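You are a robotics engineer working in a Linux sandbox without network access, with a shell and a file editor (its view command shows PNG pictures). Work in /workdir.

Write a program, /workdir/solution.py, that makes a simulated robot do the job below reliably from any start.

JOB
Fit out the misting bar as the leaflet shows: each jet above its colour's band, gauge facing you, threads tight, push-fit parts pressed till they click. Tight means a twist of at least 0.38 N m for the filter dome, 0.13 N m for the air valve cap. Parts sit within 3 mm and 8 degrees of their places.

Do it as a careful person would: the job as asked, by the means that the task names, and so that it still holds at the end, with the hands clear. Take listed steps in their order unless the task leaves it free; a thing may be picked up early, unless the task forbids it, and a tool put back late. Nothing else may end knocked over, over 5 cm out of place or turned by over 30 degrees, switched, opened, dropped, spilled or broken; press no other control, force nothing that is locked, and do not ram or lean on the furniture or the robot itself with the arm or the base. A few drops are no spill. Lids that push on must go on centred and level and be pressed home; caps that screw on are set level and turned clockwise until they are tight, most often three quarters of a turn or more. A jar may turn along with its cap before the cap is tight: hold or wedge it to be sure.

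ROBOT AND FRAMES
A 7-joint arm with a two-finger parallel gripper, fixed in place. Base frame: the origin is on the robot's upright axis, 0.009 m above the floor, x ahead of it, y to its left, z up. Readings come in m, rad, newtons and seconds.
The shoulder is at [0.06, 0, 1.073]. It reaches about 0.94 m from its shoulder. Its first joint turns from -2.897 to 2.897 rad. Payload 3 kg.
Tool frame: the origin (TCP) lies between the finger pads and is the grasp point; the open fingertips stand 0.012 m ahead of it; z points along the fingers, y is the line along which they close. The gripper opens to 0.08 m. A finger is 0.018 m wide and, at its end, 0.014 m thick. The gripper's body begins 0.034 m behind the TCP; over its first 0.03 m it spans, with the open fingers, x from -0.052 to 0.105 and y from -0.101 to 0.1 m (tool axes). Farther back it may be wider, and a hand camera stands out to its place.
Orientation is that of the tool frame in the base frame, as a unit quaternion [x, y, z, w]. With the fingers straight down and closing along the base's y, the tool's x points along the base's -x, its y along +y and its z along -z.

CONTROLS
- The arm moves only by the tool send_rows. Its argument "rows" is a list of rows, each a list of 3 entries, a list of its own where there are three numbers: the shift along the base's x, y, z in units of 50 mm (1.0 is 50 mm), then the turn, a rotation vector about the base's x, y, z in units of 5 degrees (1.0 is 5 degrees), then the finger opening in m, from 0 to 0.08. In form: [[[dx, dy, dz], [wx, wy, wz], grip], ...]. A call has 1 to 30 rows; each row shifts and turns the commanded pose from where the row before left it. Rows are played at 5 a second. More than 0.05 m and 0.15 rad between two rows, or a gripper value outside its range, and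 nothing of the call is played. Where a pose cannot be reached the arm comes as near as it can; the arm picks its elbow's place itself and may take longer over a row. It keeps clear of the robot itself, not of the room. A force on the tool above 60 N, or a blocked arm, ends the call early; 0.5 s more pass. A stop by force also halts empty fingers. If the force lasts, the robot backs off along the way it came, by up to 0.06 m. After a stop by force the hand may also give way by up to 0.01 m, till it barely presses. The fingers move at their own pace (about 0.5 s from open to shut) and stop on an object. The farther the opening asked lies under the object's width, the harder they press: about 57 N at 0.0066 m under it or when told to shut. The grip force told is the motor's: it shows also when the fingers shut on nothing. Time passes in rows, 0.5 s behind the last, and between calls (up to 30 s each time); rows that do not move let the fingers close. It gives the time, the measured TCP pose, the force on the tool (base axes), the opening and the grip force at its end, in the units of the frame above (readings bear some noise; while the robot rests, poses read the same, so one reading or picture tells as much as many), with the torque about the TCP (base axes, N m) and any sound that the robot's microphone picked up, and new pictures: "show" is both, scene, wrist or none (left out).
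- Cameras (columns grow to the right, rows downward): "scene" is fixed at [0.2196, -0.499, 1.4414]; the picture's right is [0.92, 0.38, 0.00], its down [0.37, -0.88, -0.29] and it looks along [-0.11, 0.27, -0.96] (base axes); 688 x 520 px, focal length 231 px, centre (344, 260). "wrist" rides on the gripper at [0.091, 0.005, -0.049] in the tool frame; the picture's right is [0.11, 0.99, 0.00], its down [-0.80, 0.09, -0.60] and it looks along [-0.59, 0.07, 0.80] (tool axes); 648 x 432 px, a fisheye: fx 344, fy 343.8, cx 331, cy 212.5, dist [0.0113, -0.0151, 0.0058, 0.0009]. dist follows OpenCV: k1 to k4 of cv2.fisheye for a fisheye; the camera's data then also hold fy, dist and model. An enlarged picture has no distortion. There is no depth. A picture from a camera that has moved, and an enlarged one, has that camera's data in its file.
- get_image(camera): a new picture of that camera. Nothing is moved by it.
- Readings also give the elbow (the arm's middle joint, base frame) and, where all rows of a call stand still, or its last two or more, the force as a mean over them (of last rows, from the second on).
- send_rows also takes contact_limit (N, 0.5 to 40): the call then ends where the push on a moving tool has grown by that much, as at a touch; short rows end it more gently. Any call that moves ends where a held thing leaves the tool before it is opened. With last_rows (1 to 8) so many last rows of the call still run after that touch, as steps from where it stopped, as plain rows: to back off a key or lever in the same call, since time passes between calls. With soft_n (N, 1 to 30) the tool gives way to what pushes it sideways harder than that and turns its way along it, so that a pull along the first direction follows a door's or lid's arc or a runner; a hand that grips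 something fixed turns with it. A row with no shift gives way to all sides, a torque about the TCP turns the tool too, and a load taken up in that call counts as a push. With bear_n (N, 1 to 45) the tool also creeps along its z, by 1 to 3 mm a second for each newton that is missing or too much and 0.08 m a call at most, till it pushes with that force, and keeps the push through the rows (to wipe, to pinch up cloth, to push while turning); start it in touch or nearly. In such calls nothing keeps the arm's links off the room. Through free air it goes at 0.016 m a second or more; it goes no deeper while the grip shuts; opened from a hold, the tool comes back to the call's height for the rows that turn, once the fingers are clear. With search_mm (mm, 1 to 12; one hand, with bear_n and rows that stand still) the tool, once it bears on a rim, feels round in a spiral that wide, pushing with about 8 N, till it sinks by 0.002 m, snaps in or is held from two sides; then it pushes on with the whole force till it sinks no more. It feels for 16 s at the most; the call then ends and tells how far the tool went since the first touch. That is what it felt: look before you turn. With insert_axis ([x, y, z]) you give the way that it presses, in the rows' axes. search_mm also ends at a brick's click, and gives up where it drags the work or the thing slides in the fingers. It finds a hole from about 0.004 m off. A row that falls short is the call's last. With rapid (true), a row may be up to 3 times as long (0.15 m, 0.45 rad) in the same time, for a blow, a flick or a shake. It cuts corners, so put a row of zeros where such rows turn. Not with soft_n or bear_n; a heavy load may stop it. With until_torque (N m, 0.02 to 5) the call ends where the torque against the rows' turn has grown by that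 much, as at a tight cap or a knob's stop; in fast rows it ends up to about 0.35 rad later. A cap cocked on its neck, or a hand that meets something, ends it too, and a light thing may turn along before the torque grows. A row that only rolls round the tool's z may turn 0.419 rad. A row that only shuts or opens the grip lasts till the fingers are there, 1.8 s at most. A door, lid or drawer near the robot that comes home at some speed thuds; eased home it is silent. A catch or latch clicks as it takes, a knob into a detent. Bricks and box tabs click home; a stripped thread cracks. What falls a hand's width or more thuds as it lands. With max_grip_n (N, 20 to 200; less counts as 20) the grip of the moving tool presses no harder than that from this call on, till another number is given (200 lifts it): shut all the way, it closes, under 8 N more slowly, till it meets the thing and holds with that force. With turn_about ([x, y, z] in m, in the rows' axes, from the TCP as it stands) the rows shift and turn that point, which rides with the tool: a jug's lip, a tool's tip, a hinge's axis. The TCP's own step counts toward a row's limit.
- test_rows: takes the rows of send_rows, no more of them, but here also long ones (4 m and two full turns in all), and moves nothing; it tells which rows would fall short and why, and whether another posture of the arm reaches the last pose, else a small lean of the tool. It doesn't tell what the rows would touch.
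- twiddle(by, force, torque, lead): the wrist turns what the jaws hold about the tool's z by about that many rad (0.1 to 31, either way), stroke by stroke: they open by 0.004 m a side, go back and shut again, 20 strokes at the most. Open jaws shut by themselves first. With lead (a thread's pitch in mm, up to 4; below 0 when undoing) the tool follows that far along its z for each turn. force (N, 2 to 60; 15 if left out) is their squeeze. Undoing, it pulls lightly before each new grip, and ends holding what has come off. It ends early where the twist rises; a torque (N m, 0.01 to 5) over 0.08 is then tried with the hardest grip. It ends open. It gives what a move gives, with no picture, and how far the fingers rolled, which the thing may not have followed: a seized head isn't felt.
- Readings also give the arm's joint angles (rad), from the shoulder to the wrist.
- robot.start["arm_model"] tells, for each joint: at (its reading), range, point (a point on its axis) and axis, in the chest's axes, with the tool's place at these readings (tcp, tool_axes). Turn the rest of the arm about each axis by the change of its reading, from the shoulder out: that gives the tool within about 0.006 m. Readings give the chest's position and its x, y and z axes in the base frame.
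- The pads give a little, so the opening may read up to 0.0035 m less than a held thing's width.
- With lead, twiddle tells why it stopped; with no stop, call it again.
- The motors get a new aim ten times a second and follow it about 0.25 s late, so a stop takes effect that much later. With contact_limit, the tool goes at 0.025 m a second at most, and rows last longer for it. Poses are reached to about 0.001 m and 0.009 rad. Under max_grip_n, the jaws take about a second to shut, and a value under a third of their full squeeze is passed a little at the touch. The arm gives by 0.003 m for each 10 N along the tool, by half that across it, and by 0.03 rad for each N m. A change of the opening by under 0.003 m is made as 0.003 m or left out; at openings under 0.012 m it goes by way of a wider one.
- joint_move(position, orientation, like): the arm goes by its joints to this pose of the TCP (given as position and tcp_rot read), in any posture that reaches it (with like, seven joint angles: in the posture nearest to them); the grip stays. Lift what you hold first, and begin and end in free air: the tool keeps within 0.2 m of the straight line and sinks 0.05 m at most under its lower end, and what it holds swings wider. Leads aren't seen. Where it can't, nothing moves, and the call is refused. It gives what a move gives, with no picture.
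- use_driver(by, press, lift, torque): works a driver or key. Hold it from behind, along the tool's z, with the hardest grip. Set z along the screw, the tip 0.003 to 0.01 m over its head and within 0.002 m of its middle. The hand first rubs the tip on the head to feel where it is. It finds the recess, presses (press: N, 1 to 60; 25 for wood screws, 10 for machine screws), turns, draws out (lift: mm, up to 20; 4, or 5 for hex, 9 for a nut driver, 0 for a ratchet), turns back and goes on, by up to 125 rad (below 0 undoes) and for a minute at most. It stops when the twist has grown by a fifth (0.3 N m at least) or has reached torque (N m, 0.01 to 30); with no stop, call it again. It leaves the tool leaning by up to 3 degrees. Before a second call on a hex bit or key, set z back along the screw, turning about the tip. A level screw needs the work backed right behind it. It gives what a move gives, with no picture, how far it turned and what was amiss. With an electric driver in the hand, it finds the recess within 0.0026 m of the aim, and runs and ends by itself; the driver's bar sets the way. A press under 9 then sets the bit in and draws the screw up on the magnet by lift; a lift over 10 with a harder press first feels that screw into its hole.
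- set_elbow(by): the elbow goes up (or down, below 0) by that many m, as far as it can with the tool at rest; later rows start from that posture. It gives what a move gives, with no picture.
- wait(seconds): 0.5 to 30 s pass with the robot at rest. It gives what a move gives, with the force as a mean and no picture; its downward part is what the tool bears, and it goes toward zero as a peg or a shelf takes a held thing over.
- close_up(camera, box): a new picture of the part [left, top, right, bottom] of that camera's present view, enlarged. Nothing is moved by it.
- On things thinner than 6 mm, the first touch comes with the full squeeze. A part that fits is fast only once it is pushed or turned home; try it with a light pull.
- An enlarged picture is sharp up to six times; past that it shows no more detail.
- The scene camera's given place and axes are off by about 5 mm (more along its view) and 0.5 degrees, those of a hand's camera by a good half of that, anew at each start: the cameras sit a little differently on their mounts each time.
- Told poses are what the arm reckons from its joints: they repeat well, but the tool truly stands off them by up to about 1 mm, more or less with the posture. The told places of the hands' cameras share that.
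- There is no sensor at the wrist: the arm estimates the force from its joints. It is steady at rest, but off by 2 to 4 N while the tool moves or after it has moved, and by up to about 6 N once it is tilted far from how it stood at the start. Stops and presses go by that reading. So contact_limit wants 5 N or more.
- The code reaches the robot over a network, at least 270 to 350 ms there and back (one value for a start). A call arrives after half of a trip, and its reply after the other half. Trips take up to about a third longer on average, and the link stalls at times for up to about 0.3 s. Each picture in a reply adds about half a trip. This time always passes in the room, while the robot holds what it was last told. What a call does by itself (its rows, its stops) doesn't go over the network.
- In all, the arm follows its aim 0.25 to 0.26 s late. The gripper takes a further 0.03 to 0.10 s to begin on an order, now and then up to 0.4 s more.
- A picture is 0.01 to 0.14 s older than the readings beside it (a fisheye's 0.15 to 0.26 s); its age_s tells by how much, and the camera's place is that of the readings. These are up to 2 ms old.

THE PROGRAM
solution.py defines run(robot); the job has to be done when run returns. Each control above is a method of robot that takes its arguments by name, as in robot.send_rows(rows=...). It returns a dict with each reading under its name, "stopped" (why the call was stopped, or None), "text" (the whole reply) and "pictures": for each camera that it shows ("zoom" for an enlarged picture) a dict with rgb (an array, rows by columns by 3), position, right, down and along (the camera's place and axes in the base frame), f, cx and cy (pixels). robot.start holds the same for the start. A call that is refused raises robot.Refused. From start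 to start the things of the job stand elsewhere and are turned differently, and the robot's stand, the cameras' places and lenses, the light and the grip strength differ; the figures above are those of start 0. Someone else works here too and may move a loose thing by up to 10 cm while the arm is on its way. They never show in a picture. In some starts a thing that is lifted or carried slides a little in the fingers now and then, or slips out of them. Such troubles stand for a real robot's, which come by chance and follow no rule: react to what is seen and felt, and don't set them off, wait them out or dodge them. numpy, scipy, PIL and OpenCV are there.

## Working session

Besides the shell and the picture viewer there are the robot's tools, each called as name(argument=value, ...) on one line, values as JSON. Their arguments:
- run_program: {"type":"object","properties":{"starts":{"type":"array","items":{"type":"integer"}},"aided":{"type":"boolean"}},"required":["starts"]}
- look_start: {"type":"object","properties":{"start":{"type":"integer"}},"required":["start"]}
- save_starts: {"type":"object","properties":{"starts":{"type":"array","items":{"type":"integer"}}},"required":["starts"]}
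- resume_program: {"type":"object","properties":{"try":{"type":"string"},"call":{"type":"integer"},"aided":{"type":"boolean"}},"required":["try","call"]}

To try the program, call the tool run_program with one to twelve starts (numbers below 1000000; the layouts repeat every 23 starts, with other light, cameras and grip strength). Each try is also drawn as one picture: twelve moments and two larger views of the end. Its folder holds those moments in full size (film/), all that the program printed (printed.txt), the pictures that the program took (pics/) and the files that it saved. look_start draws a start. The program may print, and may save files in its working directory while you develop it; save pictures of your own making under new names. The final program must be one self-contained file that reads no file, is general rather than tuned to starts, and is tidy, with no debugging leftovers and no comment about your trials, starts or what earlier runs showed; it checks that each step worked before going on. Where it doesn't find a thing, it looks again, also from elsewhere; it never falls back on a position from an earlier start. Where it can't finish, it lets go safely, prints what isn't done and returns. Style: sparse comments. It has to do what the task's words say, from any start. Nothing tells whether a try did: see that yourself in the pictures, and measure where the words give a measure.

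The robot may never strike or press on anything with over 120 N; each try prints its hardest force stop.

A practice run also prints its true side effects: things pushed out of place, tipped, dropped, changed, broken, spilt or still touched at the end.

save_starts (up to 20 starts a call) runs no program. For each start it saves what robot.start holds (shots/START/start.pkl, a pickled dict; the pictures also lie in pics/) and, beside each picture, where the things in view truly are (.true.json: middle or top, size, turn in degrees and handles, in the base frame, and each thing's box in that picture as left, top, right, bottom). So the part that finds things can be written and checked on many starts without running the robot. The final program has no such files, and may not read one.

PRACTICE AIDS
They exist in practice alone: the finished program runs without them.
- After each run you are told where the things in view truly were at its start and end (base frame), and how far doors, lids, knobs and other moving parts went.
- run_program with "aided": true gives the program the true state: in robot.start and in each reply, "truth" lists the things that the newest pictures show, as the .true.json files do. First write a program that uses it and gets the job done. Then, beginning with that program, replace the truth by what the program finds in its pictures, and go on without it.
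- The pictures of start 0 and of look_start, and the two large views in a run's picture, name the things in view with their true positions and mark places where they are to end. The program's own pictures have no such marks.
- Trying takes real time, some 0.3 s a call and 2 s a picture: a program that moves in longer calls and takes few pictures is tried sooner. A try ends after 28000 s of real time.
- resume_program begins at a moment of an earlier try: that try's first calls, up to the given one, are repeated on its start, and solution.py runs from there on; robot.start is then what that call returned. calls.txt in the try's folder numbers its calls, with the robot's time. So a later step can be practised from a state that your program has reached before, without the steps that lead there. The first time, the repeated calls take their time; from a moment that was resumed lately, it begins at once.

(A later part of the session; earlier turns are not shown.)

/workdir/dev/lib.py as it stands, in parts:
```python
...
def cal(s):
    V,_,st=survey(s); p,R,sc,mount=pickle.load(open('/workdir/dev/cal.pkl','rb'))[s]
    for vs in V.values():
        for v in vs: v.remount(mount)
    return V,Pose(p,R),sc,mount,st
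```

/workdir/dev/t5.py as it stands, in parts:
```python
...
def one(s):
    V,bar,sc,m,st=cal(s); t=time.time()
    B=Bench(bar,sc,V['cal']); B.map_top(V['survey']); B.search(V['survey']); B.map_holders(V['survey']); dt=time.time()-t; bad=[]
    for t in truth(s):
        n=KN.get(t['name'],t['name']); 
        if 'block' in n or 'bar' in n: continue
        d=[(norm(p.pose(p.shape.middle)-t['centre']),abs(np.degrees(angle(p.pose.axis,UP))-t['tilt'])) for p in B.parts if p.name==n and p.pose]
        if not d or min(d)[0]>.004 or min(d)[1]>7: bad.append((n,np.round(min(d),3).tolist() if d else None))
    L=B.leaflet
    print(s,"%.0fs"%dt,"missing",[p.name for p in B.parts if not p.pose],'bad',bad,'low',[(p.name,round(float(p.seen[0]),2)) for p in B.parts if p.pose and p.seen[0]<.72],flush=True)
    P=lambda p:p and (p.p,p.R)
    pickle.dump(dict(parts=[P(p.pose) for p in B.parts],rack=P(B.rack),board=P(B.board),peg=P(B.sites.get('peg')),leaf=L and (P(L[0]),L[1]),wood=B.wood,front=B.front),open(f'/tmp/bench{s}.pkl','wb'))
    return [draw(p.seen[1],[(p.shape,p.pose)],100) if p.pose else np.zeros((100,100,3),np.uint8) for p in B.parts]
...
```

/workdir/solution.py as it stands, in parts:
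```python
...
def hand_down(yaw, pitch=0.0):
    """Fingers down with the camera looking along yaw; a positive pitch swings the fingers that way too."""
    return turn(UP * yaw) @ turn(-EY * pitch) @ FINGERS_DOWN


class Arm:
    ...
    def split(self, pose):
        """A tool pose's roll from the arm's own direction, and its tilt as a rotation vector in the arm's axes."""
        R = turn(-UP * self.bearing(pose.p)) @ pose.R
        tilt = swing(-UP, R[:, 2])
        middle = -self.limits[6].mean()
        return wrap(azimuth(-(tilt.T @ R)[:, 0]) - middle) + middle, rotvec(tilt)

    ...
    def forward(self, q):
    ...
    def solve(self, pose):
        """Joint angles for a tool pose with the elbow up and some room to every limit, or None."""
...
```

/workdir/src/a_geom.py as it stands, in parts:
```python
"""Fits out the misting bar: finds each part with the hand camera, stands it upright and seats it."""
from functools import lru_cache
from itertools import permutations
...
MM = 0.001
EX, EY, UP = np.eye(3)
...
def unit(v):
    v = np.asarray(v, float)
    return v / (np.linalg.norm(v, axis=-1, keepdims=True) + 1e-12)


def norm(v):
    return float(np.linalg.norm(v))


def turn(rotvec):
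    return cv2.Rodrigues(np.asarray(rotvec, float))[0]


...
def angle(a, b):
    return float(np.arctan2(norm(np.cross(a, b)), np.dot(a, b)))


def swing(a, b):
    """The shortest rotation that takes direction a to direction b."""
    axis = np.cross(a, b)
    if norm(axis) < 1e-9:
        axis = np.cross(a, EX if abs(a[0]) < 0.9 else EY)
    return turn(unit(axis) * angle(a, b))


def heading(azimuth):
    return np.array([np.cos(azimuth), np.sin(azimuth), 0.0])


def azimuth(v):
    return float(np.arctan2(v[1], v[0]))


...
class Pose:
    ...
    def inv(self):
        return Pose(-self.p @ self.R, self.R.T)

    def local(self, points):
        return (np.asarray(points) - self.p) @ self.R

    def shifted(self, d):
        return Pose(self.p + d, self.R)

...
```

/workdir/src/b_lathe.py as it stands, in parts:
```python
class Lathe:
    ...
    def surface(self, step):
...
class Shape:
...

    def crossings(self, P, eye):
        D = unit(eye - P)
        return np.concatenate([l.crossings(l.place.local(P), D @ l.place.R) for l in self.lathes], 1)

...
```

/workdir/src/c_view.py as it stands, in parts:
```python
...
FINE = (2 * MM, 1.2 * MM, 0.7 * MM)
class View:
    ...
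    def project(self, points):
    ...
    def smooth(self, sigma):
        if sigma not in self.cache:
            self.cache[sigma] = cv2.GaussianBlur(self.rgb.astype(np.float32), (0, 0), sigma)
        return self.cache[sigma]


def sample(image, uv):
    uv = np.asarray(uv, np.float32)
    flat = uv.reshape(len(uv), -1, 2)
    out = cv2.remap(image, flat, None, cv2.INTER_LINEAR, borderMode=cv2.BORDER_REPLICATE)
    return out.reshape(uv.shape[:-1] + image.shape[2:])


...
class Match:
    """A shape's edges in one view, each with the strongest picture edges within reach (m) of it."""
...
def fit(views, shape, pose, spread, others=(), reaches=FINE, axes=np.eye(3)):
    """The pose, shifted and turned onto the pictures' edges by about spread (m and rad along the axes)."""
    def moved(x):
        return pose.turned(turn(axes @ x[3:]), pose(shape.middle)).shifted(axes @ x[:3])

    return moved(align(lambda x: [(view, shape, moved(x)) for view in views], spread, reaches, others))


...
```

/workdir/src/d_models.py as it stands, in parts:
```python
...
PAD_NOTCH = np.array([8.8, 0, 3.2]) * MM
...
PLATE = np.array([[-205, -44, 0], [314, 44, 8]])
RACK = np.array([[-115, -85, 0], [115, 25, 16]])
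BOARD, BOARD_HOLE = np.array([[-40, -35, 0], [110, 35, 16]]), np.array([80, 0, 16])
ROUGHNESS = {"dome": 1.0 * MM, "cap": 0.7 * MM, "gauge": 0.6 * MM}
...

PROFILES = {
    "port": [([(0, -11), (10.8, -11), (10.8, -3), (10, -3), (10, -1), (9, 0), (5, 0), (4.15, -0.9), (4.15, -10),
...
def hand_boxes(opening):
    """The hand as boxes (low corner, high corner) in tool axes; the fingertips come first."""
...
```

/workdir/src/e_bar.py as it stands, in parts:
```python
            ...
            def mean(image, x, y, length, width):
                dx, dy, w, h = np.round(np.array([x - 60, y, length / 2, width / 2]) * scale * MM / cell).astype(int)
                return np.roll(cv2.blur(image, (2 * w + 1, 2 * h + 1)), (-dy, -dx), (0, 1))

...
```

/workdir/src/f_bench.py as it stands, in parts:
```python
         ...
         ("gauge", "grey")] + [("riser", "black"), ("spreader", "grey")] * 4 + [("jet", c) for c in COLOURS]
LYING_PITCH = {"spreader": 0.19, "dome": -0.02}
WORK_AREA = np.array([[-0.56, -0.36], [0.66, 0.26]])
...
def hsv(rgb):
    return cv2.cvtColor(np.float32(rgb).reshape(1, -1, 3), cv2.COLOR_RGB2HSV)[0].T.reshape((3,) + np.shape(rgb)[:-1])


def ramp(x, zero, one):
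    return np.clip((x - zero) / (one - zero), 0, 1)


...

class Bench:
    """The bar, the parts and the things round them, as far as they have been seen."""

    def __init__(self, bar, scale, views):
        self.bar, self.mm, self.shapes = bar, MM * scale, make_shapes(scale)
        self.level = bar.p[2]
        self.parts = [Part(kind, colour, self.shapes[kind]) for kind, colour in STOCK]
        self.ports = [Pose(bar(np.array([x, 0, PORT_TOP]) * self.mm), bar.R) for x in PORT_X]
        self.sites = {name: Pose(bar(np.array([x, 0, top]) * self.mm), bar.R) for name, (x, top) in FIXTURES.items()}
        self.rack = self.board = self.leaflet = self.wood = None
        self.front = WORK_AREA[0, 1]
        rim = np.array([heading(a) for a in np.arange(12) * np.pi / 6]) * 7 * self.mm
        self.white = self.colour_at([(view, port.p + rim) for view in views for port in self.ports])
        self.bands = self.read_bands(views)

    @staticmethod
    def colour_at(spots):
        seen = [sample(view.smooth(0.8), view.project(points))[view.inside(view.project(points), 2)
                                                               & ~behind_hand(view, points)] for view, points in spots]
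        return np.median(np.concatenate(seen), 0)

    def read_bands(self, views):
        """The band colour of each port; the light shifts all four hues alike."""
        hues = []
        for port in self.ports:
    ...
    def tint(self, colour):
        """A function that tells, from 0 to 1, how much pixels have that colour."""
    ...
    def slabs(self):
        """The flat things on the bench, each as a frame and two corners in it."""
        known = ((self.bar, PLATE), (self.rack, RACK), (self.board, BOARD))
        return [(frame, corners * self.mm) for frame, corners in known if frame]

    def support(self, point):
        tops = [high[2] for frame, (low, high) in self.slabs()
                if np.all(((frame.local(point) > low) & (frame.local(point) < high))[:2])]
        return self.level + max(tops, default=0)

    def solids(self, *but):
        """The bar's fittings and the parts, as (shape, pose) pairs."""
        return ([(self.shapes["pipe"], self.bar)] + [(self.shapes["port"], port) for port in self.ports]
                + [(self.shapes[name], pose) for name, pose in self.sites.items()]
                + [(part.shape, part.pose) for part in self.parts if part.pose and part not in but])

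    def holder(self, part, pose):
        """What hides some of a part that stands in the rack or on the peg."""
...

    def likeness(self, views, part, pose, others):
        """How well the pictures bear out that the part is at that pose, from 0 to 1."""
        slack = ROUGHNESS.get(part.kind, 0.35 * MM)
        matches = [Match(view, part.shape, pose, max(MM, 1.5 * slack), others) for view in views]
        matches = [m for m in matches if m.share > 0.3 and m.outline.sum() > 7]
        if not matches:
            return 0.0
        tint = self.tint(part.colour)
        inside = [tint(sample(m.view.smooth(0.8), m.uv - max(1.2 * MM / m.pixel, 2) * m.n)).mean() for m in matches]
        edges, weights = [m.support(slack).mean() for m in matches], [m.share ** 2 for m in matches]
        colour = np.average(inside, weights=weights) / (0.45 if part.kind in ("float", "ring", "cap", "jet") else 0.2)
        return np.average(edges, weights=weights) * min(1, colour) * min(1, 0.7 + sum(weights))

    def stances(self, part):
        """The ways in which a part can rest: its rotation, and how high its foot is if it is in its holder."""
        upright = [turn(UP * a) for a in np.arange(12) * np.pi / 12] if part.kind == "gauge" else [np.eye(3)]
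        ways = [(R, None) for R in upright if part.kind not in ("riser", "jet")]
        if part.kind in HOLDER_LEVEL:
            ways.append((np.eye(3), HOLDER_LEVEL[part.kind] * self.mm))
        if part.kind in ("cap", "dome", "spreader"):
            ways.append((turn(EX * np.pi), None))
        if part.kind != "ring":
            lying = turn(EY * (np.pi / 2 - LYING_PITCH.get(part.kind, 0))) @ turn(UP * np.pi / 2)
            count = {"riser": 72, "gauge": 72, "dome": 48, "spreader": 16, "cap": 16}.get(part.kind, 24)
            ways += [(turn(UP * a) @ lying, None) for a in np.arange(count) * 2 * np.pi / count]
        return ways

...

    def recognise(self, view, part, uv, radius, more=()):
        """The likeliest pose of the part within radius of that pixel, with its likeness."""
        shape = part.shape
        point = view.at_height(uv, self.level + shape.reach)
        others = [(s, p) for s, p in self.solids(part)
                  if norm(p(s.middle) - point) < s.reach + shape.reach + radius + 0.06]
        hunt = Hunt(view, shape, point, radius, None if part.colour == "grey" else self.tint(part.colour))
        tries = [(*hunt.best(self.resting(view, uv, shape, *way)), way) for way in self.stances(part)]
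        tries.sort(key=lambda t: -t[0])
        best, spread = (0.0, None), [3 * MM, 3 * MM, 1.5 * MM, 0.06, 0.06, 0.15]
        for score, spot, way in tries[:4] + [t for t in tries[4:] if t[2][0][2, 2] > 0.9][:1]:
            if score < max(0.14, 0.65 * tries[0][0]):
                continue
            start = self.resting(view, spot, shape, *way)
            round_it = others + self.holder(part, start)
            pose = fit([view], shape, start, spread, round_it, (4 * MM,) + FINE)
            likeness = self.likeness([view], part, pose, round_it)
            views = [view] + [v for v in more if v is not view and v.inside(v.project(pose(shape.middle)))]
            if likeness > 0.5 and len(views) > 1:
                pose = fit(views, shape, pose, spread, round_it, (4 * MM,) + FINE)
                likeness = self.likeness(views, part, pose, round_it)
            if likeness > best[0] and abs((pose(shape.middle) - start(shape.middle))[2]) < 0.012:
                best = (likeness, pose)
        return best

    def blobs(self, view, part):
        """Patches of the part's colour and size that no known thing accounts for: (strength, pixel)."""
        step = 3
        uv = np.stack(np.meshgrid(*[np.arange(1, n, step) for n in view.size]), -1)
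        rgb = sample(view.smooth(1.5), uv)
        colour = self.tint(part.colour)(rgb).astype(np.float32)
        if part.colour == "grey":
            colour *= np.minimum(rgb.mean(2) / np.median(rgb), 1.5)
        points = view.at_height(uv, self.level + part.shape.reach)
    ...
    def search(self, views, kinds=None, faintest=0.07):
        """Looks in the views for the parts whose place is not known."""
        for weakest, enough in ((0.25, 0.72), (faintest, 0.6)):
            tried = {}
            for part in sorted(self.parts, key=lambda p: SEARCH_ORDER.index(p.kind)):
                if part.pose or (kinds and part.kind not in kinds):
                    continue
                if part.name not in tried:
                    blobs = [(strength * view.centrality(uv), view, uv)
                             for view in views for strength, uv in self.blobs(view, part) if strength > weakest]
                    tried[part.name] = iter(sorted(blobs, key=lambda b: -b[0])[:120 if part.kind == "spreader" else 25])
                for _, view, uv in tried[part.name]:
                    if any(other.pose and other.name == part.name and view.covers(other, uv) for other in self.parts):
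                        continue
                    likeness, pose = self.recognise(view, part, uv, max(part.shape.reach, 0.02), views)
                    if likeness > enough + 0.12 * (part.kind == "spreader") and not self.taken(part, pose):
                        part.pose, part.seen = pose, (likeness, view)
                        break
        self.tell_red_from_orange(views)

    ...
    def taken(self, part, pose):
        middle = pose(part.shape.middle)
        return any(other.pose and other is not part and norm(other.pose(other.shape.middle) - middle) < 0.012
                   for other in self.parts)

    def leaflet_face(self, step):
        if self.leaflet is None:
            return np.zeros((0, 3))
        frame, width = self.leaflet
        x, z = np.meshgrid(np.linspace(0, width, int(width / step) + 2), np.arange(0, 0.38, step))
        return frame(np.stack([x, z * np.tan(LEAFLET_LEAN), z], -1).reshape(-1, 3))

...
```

View /tmp/a.png

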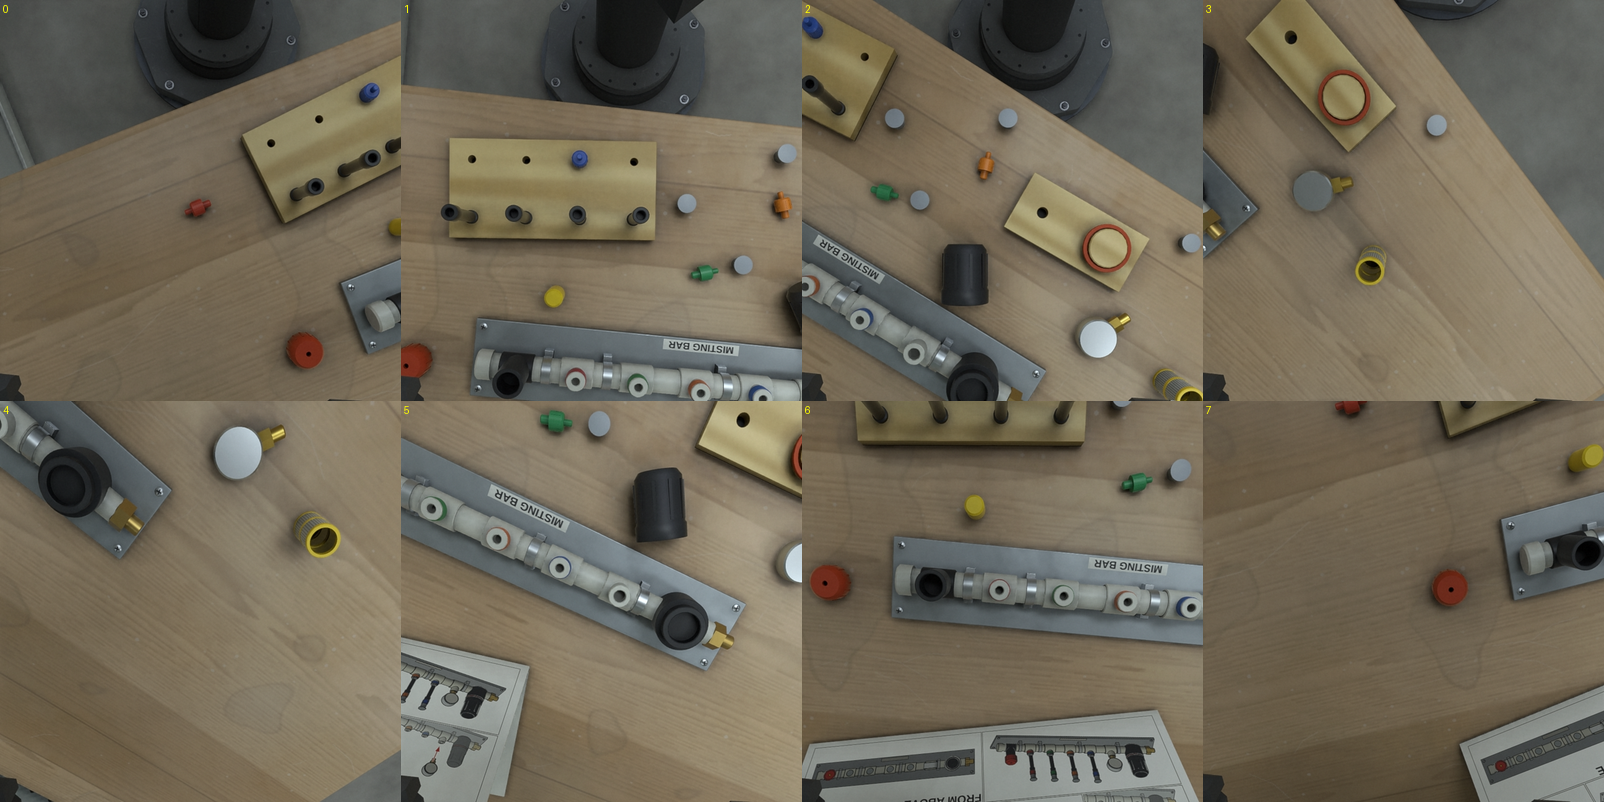

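```bash
cd /workdir && python - <<'E'
import re
f='src/f_bench.py'; s=open(f).read()
a=s.index('    def likeness(self'); b=s.index('    def stances(')
s=s[:a]+'''    def likeness(self, view, part, pose, others):
        """How well the picture bears out that the part is at that pose, from 0 to 1, and how much of it shows."""
        slack = ROUGHNESS.get(part.kind, 0.35 * MM)
        match = Match(view, part.shape, pose, max(MM, 1.5 * slack), others)
        if match.share < 0.3 or match.outline.sum() < 8:
            return 0.0, 0.0
        inside = sample(view.smooth(0.8), match.uv - max(1.2 * MM / match.pixel, 2) * match.n)
        edges = match.support(slack).mean()
        colour = self.tint(part.colour)(inside).mean() / (0.45 if part.kind in ("float", "ring", "cap", "jet") else 0.2)
        stem = match.P[:, 2] < 21 * self.mm
        if part.kind == "gauge" and stem.sum() > 15:  # its mirror sides make weak edges, so the brass stem counts too
            hue, saturation, _ = hsv(inside[stem] / self.white)
            edges *= 0.7 + 0.55 * ramp(np.mean((np.abs(hue - 44) < 14) & (saturation > hsv(self.wood)[1] + 0.1)), 0.1, 0.4)
        return edges * min(1, colour), match.share

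'''+s[b:]
a=s.index('            likeness = self.likeness([view]'); b=s.index('    def blobs(')
s=s[:a]+'''            likeness, share = self.likeness(view, part, pose, round_it)
            likeness *= min(1, 0.7 + share ** 2)
            if likeness > best[0] and abs((pose(shape.middle) - start(shape.middle))[2]) < 0.012:
                best = (likeness, pose)
        return best

    def borne_out(self, views, part, pose):
        """The part's mean likeness in those of the views that show its place, or 1 if none does."""
        others = self.solids(part) + self.holder(part, pose)
        scores = [self.likeness(view, part, fit([view], part.shape, pose, [1.5 * MM] * 3 + [0.04] * 3, others,
                                                (3.5 * MM,) + FINE), others)
                  for view in views if view.inside(view.project(pose(part.shape.middle)), 10)]
        likeness, share = np.array(scores + [(1, 0.01)]).T
        return np.average(likeness, weights=share ** 2)

'''+s[b:]
s=s.replace('def recognise(self, view, part, uv, radius, more=()):','def recognise(self, view, part, uv, radius):')
s=s.replace('''max(part.shape.reach, 0.02), views)
                    if likeness > enough + 0.12 * (part.kind == "spreader") and not self.taken(part, pose):
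                        part.pose, part.seen = pose, (likeness, view)''','''max(part.shape.reach, 0.02))
                    needed = enough + 0.12 * (part.kind == "spreader")
                    if (likeness > needed and not self.taken(part, pose)
                            and (bo := self.borne_out([v for v in views if v is not view], part, pose)) > needed - 0.1):
                        part.pose, part.seen = pose, (likeness, view, bo)''')
open(f,'w').write(s)
f='dev/t5.py'; s=open(f).read()
s=s.replace("[(p.name,round(float(p.seen[0]),2)) for p in B.parts if p.pose and p.seen[0]<.72]","[(p.name,round(float(p.seen[0]),2),round(float(p.seen[2]),2)) for p in B.parts if p.pose and min(p.seen[0],p.seen[2]+.05)<.72]")
open(f,'w').write(s)
E
cd dev && time python t5.py
```

```text
0 5s missing [] bad [] low []
1 5s missing [] bad [] low [('cartridge', 0.69, 1.0), ('riser', 0.8, 0.64), ('riser', 0.78, 0.67)]
2 6s missing [] bad [] low [('riser', 0.76, 0.62)]
4 4s missing [] bad [] low []
3 11s missing [] bad [] low []
6 5s missing [] bad [('orange jet', [0.001, 7.105])] low []
5 6s missing [] bad [] low []
7 5s missing [] bad [] low []
8 4s missing [] bad [] low []
9 5s missing [] bad [] low []
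10 5s missing [] bad [] low []
12 4s missing [] bad [('orange jet', [0.002, 9.148])] low []
11 13s missing [] bad [] low []
13 15s missing ['riser'] bad [('riser', [0.058, 0.219])] low [('riser', 0.72, 1.0)]
14 10s missing [] bad [] low [('gauge', 0.85, 0.66), ('riser', 0.67, 0.73)]
15 4s missing [] bad [] low []
16 5s missing [] bad [('orange jet', [0.002, 8.103])] low []
17 6s missing [] bad [] low []
18 6s missing [] bad [] low []
19 4s missing [] bad [] low [('riser', 0.73, 0.64)]
20 5s missing [] bad [('cap', [0.004, 1.875]), ('gauge', [0.005, 1.338])] low [('gauge', 0.84, 0.65)]
21 5s missing [] bad [] low [('riser', 0.77, 0.62)]
22 14s missing [] bad [('gauge', [0.005, 1.998])] low [('gauge', 0.65, 0.63), ('riser', 0.76, 0.66), ('riser', 0.71, 0.71)]
real	1m27.044s
user	2m35.503s
sys	0m2.205s
```

```bash
cd /workdir
cat > src/h_plan.py <<'E'
# ---------------------------------------------------------------- planning

SNUG, ROOMY, WIDE = 2, 6, 14
FINGER_PLAY = (9 * MM, 3.5 * MM)


@lru_cache(maxsize=256)
def hand_points(opening, first_box=0):
    """Points on the hand (opening in mm), with a margin round all but the fingers."""
    points = []
    for i, (low, high) in list(enumerate(hand_boxes(opening * MM)))[first_box:]:
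        margin, step = (0, 3.5 * MM) if i < 6 else (3 * MM, 8 * MM) if i < 12 else (3 * MM, 14 * MM)
        low, high = low - margin, high + margin
        grid = np.stack(np.meshgrid(*[np.linspace(a, b, int((b - a) / step) + 2) for a, b in zip(low, high)]), -1)
        points.append(grid[(np.isclose(grid, low) | np.isclose(grid, high)).any(-1)])
    return np.concatenate(points)


class Relief:
    """The heights of things over the bench, in cells of a millimetre, widened by each of the margins."""
    CORNER, SIZE = np.array([-0.65, -0.5, 0]), (1000, 1400)
    BALL = unit(np.random.default_rng(0).normal(size=(400, 3)))

    def __init__(self, bench, solids):
        self.frame = bench.bar * Pose(self.CORNER)
        heights = np.zeros(self.SIZE, np.float32)
        for frame, (low, high) in bench.slabs():
            corners = [low, [high[0], low[1], 0], high, [low[0], high[1], 0]]
            cv2.fillConvexPoly(heights, np.int32(self.cells(frame(corners))[::-1]).T.copy(), high[2])
        points = np.concatenate([pose(shape.skin) for shape, pose in solids] + [bench.leaflet_face(2 * MM)])
        np.maximum.at(heights, self.cells(points), np.float32(points[:, 2] - bench.level))
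        self.maps = {}
        for margin in range(1, WIDE + 1):
            heights = cv2.dilate(heights, cv2.getStructuringElement((cv2.MORPH_CROSS, cv2.MORPH_RECT)[margin % 2], (3, 3)))
            if margin in (SNUG, ROOMY, WIDE):
                self.maps[margin] = heights

    def cells(self, points):
        x, y, _ = np.round(self.frame.local(points) / MM).astype(int).T
        return np.clip(y, 0, self.SIZE[0] - 1), np.clip(x, 0, self.SIZE[1] - 1)

    def lift(self, points, margin):
        """How far the points must rise to be clear; below 0, the room left under them."""
        return float((self.maps[margin][self.cells(points)] + self.frame.p[2] - points[:, 2]).max())

    def hand_lift(self, tool, opening, margin, tips=True):
        return self.lift(tool(hand_points(round(opening / MM), 0 if tips else 2)), margin)

    def arm_lift(self, pivots, axes):
        wrist, elbow = pivots[5], pivots[3]
        middles = [wrist + s * axes[5] for s in (-0.06, 0, 0.06)] + [wrist + s * (elbow - wrist) for s in (0.25, 0.5)]
        return max(self.lift(middle + 0.062 * self.BALL, WIDE) for middle in middles)


Grasp = namedtuple("Grasp", "cost tool opening width square")


class Planner:
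    """Chooses how to take a part and how to set it down, among the given solids."""

    def __init__(self, arm, bench, solids):
        self.arm, self.bench, self.relief = arm, bench, Relief(bench, solids)

    def reaches(self, tool):
        q = self.arm.solve(tool)
        return q is not None and self.relief.arm_lift(*self.arm.forward(q)[1:]) < 0

    def strain(self, tool):
        """Prefers the fingers upright or leaning outward, with the camera on the arm's side."""
        roll, tilt = self.arm.split(tool)
        return 0.12 * abs(roll) + 0.6 * abs(tilt[0]) + max(tilt[1], -0.3 * tilt[1])

    def approaches(self, part, pose):
        """Hand rotations for a grasp: cost, rotation, and whether the fingers close square to the part's axis."""
        axis, pitches = pose.axis, np.radians([0, -15, 15, -30, 30, -40, -46, 45])
        if abs(axis[2]) > 0.7:
            lean = swing(UP * np.sign(axis[2]), axis)
            count = 4 if part.kind == "gauge" else 24
            first = azimuth(pose.R[:, 0] if part.kind == "gauge" else self.bench.bar.R[:, 0])
            return [(1.5 * abs(pitch), lean @ hand_down(first + k * 2 * np.pi / count, pitch), True)
                    for k in range(count) for pitch in pitches]
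        ways = [(2 * abs(roll), turn(axis * roll) @ hand_down(azimuth(axis) + half, pitch), True)
                for half in (0, np.pi) for pitch in pitches for roll in ((0,) if part.kind == "gauge" else (0, -0.2, 0.2))]
        if part.kind in ("jet", "gauge", "spreader", "cap", "float"):
            ways += [(0.5 + abs(np.sin(2 * yaw)), hand_down(azimuth(axis) + yaw + half, pitch), False)
                     for yaw in np.arange(1, 12) * np.pi / 12 for half in (0, np.pi) for pitch in pitches[:5]]
        return ways

    def grasps(self, part, pose, margins=(ROOMY, SNUG), square_only=False):
        """The grasps that have room for the hand, whether or not the arm reaches them."""
        points, found = pose(part.shape.points), []
        for cost, R, square in self.approaches(part, pose):
            if square_only and not square:
                continue
            height = HANDLING[part.kind].grip + 8 * (part.kind == "gauge" and abs(R[:, 1] @ pose.R[:, 1]) > 0.7)
            tool = Pose(pose(UP * height * self.bench.mm) - R[:, 2] * PAD_NOTCH[2], R)
            x, y, z = tool.local(points).T
            between = y[(np.abs(x) < 9 * MM) & (z < 10 * MM)]
            for margin, play in zip(margins, FINGER_PLAY):
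                opening = min(2 * (np.abs(between).max() + play), 0.08)
                lift = max(self.relief.hand_lift(tool, w, margin) for w in (opening, np.ptp(between))) + 1.2 * MM
                if lift < HANDLING[part.kind].leeway * MM:
                    lift = max(lift, 0)
                    cost += self.strain(tool) + 30 * lift + (margin == SNUG)
                    found.append(Grasp(cost, tool.shifted(UP * lift), opening, np.ptp(between), square))
                    break
        return sorted(found, key=lambda g: g.cost)

    def seating(self, slot, hold, width):
        """The best turn of the held part on its seat, as its pose there, or None."""
        seats = [Pose(slot.seat.p, turn(UP * k * np.pi / 12) @ slot.seat.R) for k in range(24)]
        tools = [seat * hold.inv() for seat in seats]
        order = sorted(range(24), key=lambda k: self.strain(tools[k]) - 5 * (slot.kind == "gauge" and k == 0))
        for margin in (ROOMY, SNUG):
            clear = [k for k in order if self.relief.hand_lift(tools[k], min(width + 0.012, 0.08), margin, tips=False)
                     < (slot.depth / 2 if HANDLING[slot.kind].fixing == "loose" else 0)]
            for k in clear[:6]:
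                if self.reaches(tools[k]) and self.reaches(tools[k].shifted(UP * 0.06)):
                    return seats[k]
        return None

    def direct(self, part, pose, slot, margins=(ROOMY, SNUG)):
        """A grasp with which the part can go straight onto its seat, or None."""
        def lean(grasp):
            return angle(-grasp.tool.axis, pose.axis)

        grasps = [g for g in self.grasps(part, pose, margins, True) if lean(g) < np.radians(54)]
        for grasp in sorted(grasps, key=lambda g: g.cost + 2 * lean(g)):
            if self.reaches(grasp.tool) and self.seating(slot, grasp.tool.inv() * pose, grasp.width):
                return grasp
        return None

    def free_spots(self, part, near):
        """Bare places on the bench, the roomy and near ones first."""
        bench, relief = self.bench, self.relief
        room = cv2.distanceTransform(np.uint8(relief.maps[SNUG] < MM), cv2.DIST_L2, 5) * MM
        spots = bench.bar([[x, y, 0] for x in np.arange(-0.36, 0.48, 0.015) for y in np.arange(bench.front + 0.06, 0, 0.015)])
        room = room[relief.cells(spots)]
        cost = (np.linalg.norm(spots - near, axis=1) - 6 * np.minimum(room, part.shape.reach + 0.04)
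                + 2 * np.maximum(np.abs(np.linalg.norm((spots - self.arm.shoulder)[:, :2], axis=1) - 0.6) - 0.08, 0))
        chosen = []
        for i in np.argsort(cost):
            if room[i] > part.shape.reach + 0.008 and all(norm(spots[i] - spot) > 0.04 for spot in chosen):
                chosen.append(spots[i])
        return chosen[:16]

    def rests(self, part, pose, tool, width):
        """Poses in which the part, held like that, can be set down on the bench."""
        hold, axis = tool.inv() * pose, pose.axis
        if part.kind == "ring" or (axis[2] > 0.7 and part.kind not in ("riser", "jet", "gauge")):
            axes = [UP * np.sign(axis[2])]
        else:
            sides = [azimuth(axis)] if abs(axis[2]) <= 0.7 else [azimuth(tool.R[:, 0]) + half for half in (0, np.pi)]
            axes = [unit(heading(side) + UP * LYING_PITCH.get(part.kind, 0)) for side in sides]
        turns = [turn(UP * k * np.pi / 6) @ swing(axis, new) @ pose.R for new in axes for k in range(12)]
        turns = [R for R in turns if part.kind != "gauge" or abs(R[2, 1]) > 0.9]
        for spot in self.free_spots(part, pose.p):
            rests = [Pose(spot - (R @ part.shape.middle) * [1, 1, 0] - UP * (part.shape.points @ R[2]).min(), R) for R in turns]
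            for rest in sorted(rests, key=lambda rest: self.strain(rest * hold.inv())):
                if self.relief.hand_lift(rest * hold.inv(), min(width + 0.012, 0.08), ROOMY) < 2 * MM:
                    yield rest

    def detour(self, part, slot, later=None):
        """A grasp, and a pose to set the part down in from which it is easier to fit, or None."""
        later, tried = later or self, 0
        for grasp in self.grasps(part, part.pose):
            flip = part.pose.axis[2] < -0.7
            if (flip and grasp.tool.axis[2] < -0.8) or not self.reaches(grasp.tool):
                continue
            hold = grasp.tool.inv() * part.pose
            for rest in self.rests(part, part.pose, grasp.tool, grasp.width):
                if (flip or later.direct(part, rest, slot, (ROOMY,))) and self.reaches(rest * hold.inv()):
                    return grasp, rest
            tried += 1
            if tried == 5:
                break
        return None


E
python - <<'E'
f='/workdir/src/a_geom.py'; s=open(f).read()
s=s.replace("from functools import lru_cache","from collections import namedtuple\nfrom functools import cached_property, lru_cache"); open(f,'w').write(s)
f='/workdir/src/b_lathe.py'; s=open(f).read()
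s=s.replace('''    def crossings(self, P, eye):''','''    @cached_property
    def skin(self):
        return np.concatenate([lathe.surface(1.5 * MM) for lathe in self.lathes])

    def crossings(self, P, eye):''')
s=s.rstrip('\n')+'\n\n\n'
open(f,'w').write(s)
f='/workdir/src/d_models.py'; s=open(f).read()
s=s.replace('''PROFILES = {''','''# Heights in mm: where a part is gripped, how much higher will do, how deep it sits; the grip force in N.
Handling = namedtuple("Handling", "grip leeway depth force fixing")
HANDLING = {
    "float": Handling(34, 6.5, 26, 25, "loose"),
    "ring": Handling(3, 8, 12, 20, "loose"),
    "cartridge": Handling(52, 6.5, 10, 30, "loose"),
    "cap": Handling(12, 6.5, 10.2, 40, "thread"),
    "dome": Handling(40, 6.5, 9, 200, "thread"),
    "gauge": Handling(44, 6.5, 12, 200, "click"),
    "riser": Handling(71, 7, 11, 200, "click"),
    "jet": Handling(16.5, 7, 9, 200, "click"),
    "spreader": Handling(16.9, 6.5, 8, 40, "click"),
}

PROFILES = {''')
s=s.replace("RACK = np","CLAMPS = [np.array([[x - 6, -21, 0], [x + 6, 21, 18]]) for x in (-90, 32, 163, 226)]\nRACK = np")
open(f,'w').write(s)
f='/workdir/src/f_bench.py'; s=open(f).read()
s=s.replace('''class Bench:''','''class Slot:
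    """The place of one part: in or on the mouth of its host, a (shape, pose) pair."""

    def __init__(self, kind, host, mm, name=None):
        self.kind, self.host, self.name = kind, host, name or kind
        self.depth = HANDLING[kind].depth * mm
        self.mouth = host[1](UP * host[0].height)
        self.seat = Pose(self.mouth - UP * self.depth, host[1].R)


class Bench:''')
s=s.replace('''    @staticmethod
    def colour_at''','''    def slots(self):
        """Every place to be filled, in the leaflet's order."""
        def stacked(kind, below, names):
            return [Slot(kind, (self.shapes[s.kind], s.seat), self.mm, name) for s, name in zip(below, names)]

        fixed = [Slot(kind, (self.shapes[site], self.sites[site]), self.mm) for kind, site in FIXED_PLACES]
        risers = [Slot("riser", (self.shapes["port"], port), self.mm) for port in self.ports]
        jets = stacked("jet", risers, [f"{band} jet" for band in self.bands])
        return fixed + risers + jets + stacked("spreader", jets, [None] * 4)

    @staticmethod
    def colour_at''')
s=s.replace('''LYING_PITCH =''','''FIXED_PLACES = (("float", "valve"), ("ring", "head"), ("cartridge", "head"), ("cap", "valve"), ("dome", "head"),
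                ("gauge", "gauge port"))
LYING_PITCH =''')
s=s.replace("known = ((self.bar, PLATE), (self.rack, RACK), (self.board, BOARD))","known = [(self.bar, PLATE), (self.rack, RACK), (self.board, BOARD)] + [(self.bar, clamp) for clamp in CLAMPS]")
open(f,'w').write(s)
E
cat >> dev/lib.py <<'E'
class FakeRobot:
    def __init__(s,st): s.start=st
    def get_image(s,camera): return s.start
def bench(s):
    V,bar,sc,m,st=cal(s); B=Bench(bar,sc,V['cal']); d=pickle.load(open(f'/workdir/dev/bench/bench{s}.pkl','rb')); P=lambda p:p and Pose(*p)
    for p,q in zip(B.parts,d['parts']): p.pose=P(q)
    B.rack,B.board,B.wood,B.front=P(d['rack']),P(d['board']),d['wood'],d['front']; B.leaflet=d['leaf'] and (P(d['leaf'][0]),d['leaf'][1])
    if d['peg']: B.sites['peg']=P(d['peg'])
    A=Arm(FakeRobot(st)); A.mount=m
    return B,A,V
E
mkdir -p dev/bench && cp /tmp/bench*.pkl dev/bench/ && sed -i "s#/tmp/bench{s}#/workdir/dev/bench/bench{s}#" dev/t5.py
cat > dev/t6.py <<'E'
from lib import *
def one(s):
    B,A,V=bench(s); out=[]; t=time.time()
    for slot in B.slots():
        c=[p for p in B.parts if p.name==slot.name and not p.fitted]; p=c[0]
        if p.pose:
            P=Planner(A,B,B.solids(p)); g=P.direct(p,p.pose,slot)
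            if g: r='%.1f/%d'%(g.cost,np.degrees(angle(-g.tool.axis,p.pose.axis)))
            else:
                d=P.detour(p,slot); r='D%.1f%s'%(d[0].cost,'' if d[0].square else 'x') if d else 'NONE%s'%(B.bar.local(p.pose(p.shape.middle))*1e3).round()
            out.append(p.kind[:3]+':'+r)
        p.pose,p.fitted=slot.seat,True
    print(s,'%.0fs'%(time.time()-t),' '.join(out),flush=True)
if __name__=='__main__':
    from multiprocessing import Pool
    cv2.setNumThreads(0)
    B,A,V=bench(7); q=A.solve(Pose([.6,0,.8],hand_down(0))); print(q,A.forward(q)[1])
    Pool(2).map(one,[int(a) for a in sys.argv[1:]] or range(23),1)
E
cd dev && time python t6.py
```

```text
[ 0.0001  0.4598 -0.      2.2435 -0.      0.4384  0.0003] [[ 0.0601  0.      1.0731]
 [ 0.0601  0.      1.0731]
 [ 0.2004  0.      1.3563]
 [ 0.2743 -0.      1.3197]
 [ 0.512   0.0001  1.007 ]
 [ 0.512   0.0001  1.007 ]
 [ 0.6     0.      0.9   ]]
0 4s flo:0.0/0 rin:1.0/0 car:0.1/0 cap:0.6/14 dom:D0.1 gau:0.1/0 ris:0.0/0 ris:0.0/0 ris:0.0/0 ris:0.0/0 jet:1.0/51 jet:0.9/43 jet:NONE[251. 107.   8.] jet:NONE[152.  72.   8.] spr:0.0/0 spr:0.0/0 spr:0.0/0 spr:0.5/15
1 4s flo:0.0/0 rin:1.1/0 car:0.0/0 cap:0.2/0 dom:0.8/42 gau:D2.4x ris:0.0/0 ris:0.0/0 ris:0.0/0 ris:0.0/0 jet:D0.1 jet:D0.4 jet:D1.1x jet:1.1/45 spr:0.0/0 spr:0.0/0 spr:0.0/0 spr:1.0/15
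3 4s flo:0.0/0 rin:1.0/0 car:0.0/0 cap:1.1/0 dom:0.8/44 gau:D0.1 ris:0.0/0 ris:0.0/0 ris:0.0/0 ris:0.0/0 jet:D2.6x jet:1.1/46 jet:2.0/42 jet:D0.2 spr:0.0/0 spr:0.0/0 spr:0.1/0 spr:NONE[290.  -4.  17.]
2 5s flo:0.0/0 rin:1.0/0 car:0.0/0 cap:0.0/0 dom:D0.2 gau:D0.2 ris:0.0/0 ris:0.0/0 ris:0.0/0 ris:0.0/0 jet:D0.8 jet:D1.2x jet:0.9/40 jet:D2.0x spr:0.0/0 spr:2.5/30 spr:0.6/15 spr:NONE[-100.  -27.   17.]
4 4s flo:1.1/29 rin:1.3/0 car:0.0/0 cap:0.1/0 dom:0.8/44 gau:0.9/44 ris:0.0/0 ris:0.0/0 ris:0.0/0 ris:0.0/0 jet:D0.2 jet:D0.7 jet:D0.8x jet:D2.2x spr:0.0/0 spr:0.1/0 spr:0.0/0 spr:0.0/0
5 3s flo:0.1/0 rin:0.3/0 car:0.0/0 cap:0.0/0 dom:0.8/44 gau:0.1/0 ris:0.0/0 ris:0.0/0 ris:0.0/0 ris:0.0/0 jet:D0.1 jet:D0.2 jet:NONE[ 17. -34.  18.] jet:D0.1 spr:0.0/0 spr:0.0/0 spr:0.0/0 spr:1.1/30
7 3s flo:0.0/0 rin:1.0/0 car:0.0/0 cap:0.0/0 dom:1.0/49 gau:0.8/49 ris:0.0/0 ris:0.0/0 ris:0.0/0 ris:0.0/0 jet:D0.7x jet:D2.1x jet:D1.9 jet:NONE[189. -31.  16.] spr:0.0/0 spr:0.0/0 spr:0.0/0 spr:0.0/0
6 3s flo:0.0/0 rin:1.9/14 car:0.0/0 cap:0.1/0 dom:1.0/44 gau:D0.1 ris:0.0/0 ris:0.0/0 ris:0.0/0 ris:0.0/0 jet:NONE[ 17. -27.  15.] jet:D0.1 jet:D0.8 jet:1.0/45 spr:0.0/0 spr:0.5/15 spr:0.0/0 spr:0.0/0
8 4s flo:0.1/0 rin:1.1/0 car:0.0/0 cap:0.0/0 dom:0.9/46 gau:0.9/44 ris:0.0/0 ris:0.0/0 ris:0.0/0 ris:0.0/0 jet:0.9/43 jet:D0.6x jet:D1.6x jet:NONE[287. 145.   8.] spr:0.0/0 spr:0.0/0 spr:0.5/15 spr:0.5/14
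9 4s flo:0.0/0 rin:1.0/0 car:0.0/0 cap:0.1/0 dom:D0.6 gau:0.8/49 ris:0.0/0 ris:0.0/0 ris:0.0/0 ris:0.0/0 jet:D0.1 jet:D0.1 jet:D0.2 jet:D0.1 spr:0.0/0 spr:0.0/0 spr:0.0/0 spr:0.7/14
10 3s flo:0.0/0 rin:1.1/0 car:0.0/0 cap:0.1/0 dom:0.8/47 gau:D0.0 ris:0.0/0 ris:0.0/0 ris:0.0/0 ris:0.0/0 jet:1.0/40 jet:D0.1 jet:NONE[190. -32.  15.] jet:1.0/44 spr:0.0/0 spr:0.0/0 spr:0.1/0 spr:0.6/15
11 3s flo:0.1/0 rin:1.0/0 car:0.0/0 cap:0.1/0 dom:0.8/45 gau:1.0/44 ris:0.0/0 ris:0.0/0 ris:0.0/0 ris:0.0/0 jet:D0.2 jet:D0.7x jet:D0.1 jet:D0.6x spr:0.0/0 spr:0.0/0 spr:NONE[175. -54.   8.] spr:NONE[125. -37.  16.]
12 4s flo:0.2/0 rin:1.1/0 car:0.0/0 cap:0.1/0 dom:D0.0 gau:D0.2 ris:0.0/0 ris:0.0/0 ris:0.0/0 ris:0.0/0 jet:0.2/0 jet:D0.1 jet:0.9/43 jet:1.1/44 spr:0.0/0 spr:0.1/0 spr:0.1/0 spr:0.0/0
13 3s flo:0.0/0 rin:1.1/0 car:0.0/0 cap:0.0/0 dom:0.9/44 gau:0.9/43 ris:0.0/0 ris:0.0/0 ris:0.0/0 jet:NONE[ 99. -22.  15.] jet:D0.2 jet:D0.2 jet:D0.7x spr:0.0/0 spr:0.0/0 spr:0.5/15 spr:NONE[235.  38.  16.]
14 3s flo:0.0/0 rin:1.2/0 car:0.0/0 cap:0.2/0 dom:NONE[-237.   20.   22.] gau:1.0/49 ris:0.0/0 ris:0.0/0 ris:0.0/0 ris:0.0/0 jet:0.8/49 jet:NONE[138.  40.  14.] jet:D0.1 jet:D0.3 spr:0.0/0 spr:0.0/0 spr:0.0/0 spr:0.5/15
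15 3s flo:0.0/0 rin:1.0/0 car:0.0/0 cap:1.6/0 dom:D0.2 gau:D0.0 ris:0.0/0 ris:0.0/0 ris:0.0/0 ris:0.0/0 jet:NONE[ 48. -56.   7.] jet:D0.2 jet:1.0/44 jet:D1.6x spr:0.0/0 spr:0.0/0 spr:0.0/0 spr:0.3/0
16 4s flo:0.8/15 rin:1.0/0 car:0.0/0 cap:0.0/0 dom:0.8/50 gau:D1.0x ris:0.0/0 ris:0.0/0 ris:0.0/0 ris:0.0/0 jet:0.9/43 jet:D0.1 jet:D1.1 jet:D0.3 spr:0.0/0 spr:0.5/15 spr:0.1/0 spr:0.5/14
17 4s flo:0.0/0 rin:1.0/0 car:0.0/0 cap:0.1/0 dom:D0.7 gau:NONE[-256.   95.   13.] ris:0.0/0 ris:0.0/0 ris:0.0/0 ris:0.0/0 jet:D1.4x jet:D0.1 jet:NONE[134. -31.  16.] jet:0.9/49 spr:0.1/0 spr:0.0/0 spr:0.0/0 spr:0.0/0
18 2s flo:0.0/0 rin:1.2/0 car:0.0/0 cap:0.6/14 dom:1.1/51 gau:D1.1x ris:0.0/0 ris:0.0/0 ris:0.0/0 ris:0.0/0 jet:1.0/42 jet:2.0/49 jet:D0.2 jet:2.0/45 spr:0.0/0 spr:0.0/0 spr:0.5/15 spr:0.1/0
19 3s flo:0.0/0 rin:1.2/0 car:0.0/0 cap:0.1/0 dom:D1.0 gau:D0.7 ris:0.0/0 ris:0.0/0 ris:0.0/0 ris:0.0/0 jet:D0.8x jet:2.0/47 jet:D0.1 jet:D0.2 spr:0.0/0 spr:0.0/0 spr:0.0/0 spr:2.9/39
20 3s flo:0.0/0 rin:1.3/0 car:0.0/0 cap:0.6/14 dom:0.8/44 gau:D0.5 ris:0.0/0 ris:0.0/0 ris:0.0/0 ris:0.0/0 jet:D1.3x jet:D2.5x jet:D0.1 jet:0.9/45 spr:0.0/0 spr:0.0/0 spr:0.0/0 spr:0.6/15
21 4s flo:0.0/0 rin:1.1/0 car:0.0/0 cap:0.0/0 dom:NONE[-286.   19.   23.] gau:D0.6x ris:0.0/0 ris:0.0/0 ris:0.0/0 ris:0.0/0 jet:D0.2 jet:D1.2x jet:D0.2 jet:NONE[46. 61.  7.] spr:0.0/0 spr:0.0/0 spr:0.5/15 spr:NONE[-205.   -2.    8.]
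22 3s flo:0.0/0 rin:1.0/0 car:0.0/0 cap:0.0/0 dom:0.7/39 gau:0.9/50 ris:0.0/0 ris:0.0/0 ris:0.0/0 ris:0.0/0 jet:NONE[ 73. -90.   8.] jet:D2.8x jet:D0.6x jet:NONE[116. -92.   8.] spr:0.0/0 spr:0.0/0 spr:0.0/0 spr:0.0/0
real	0m41.371s
user	1m20.743s
sys	0m0.951s
```

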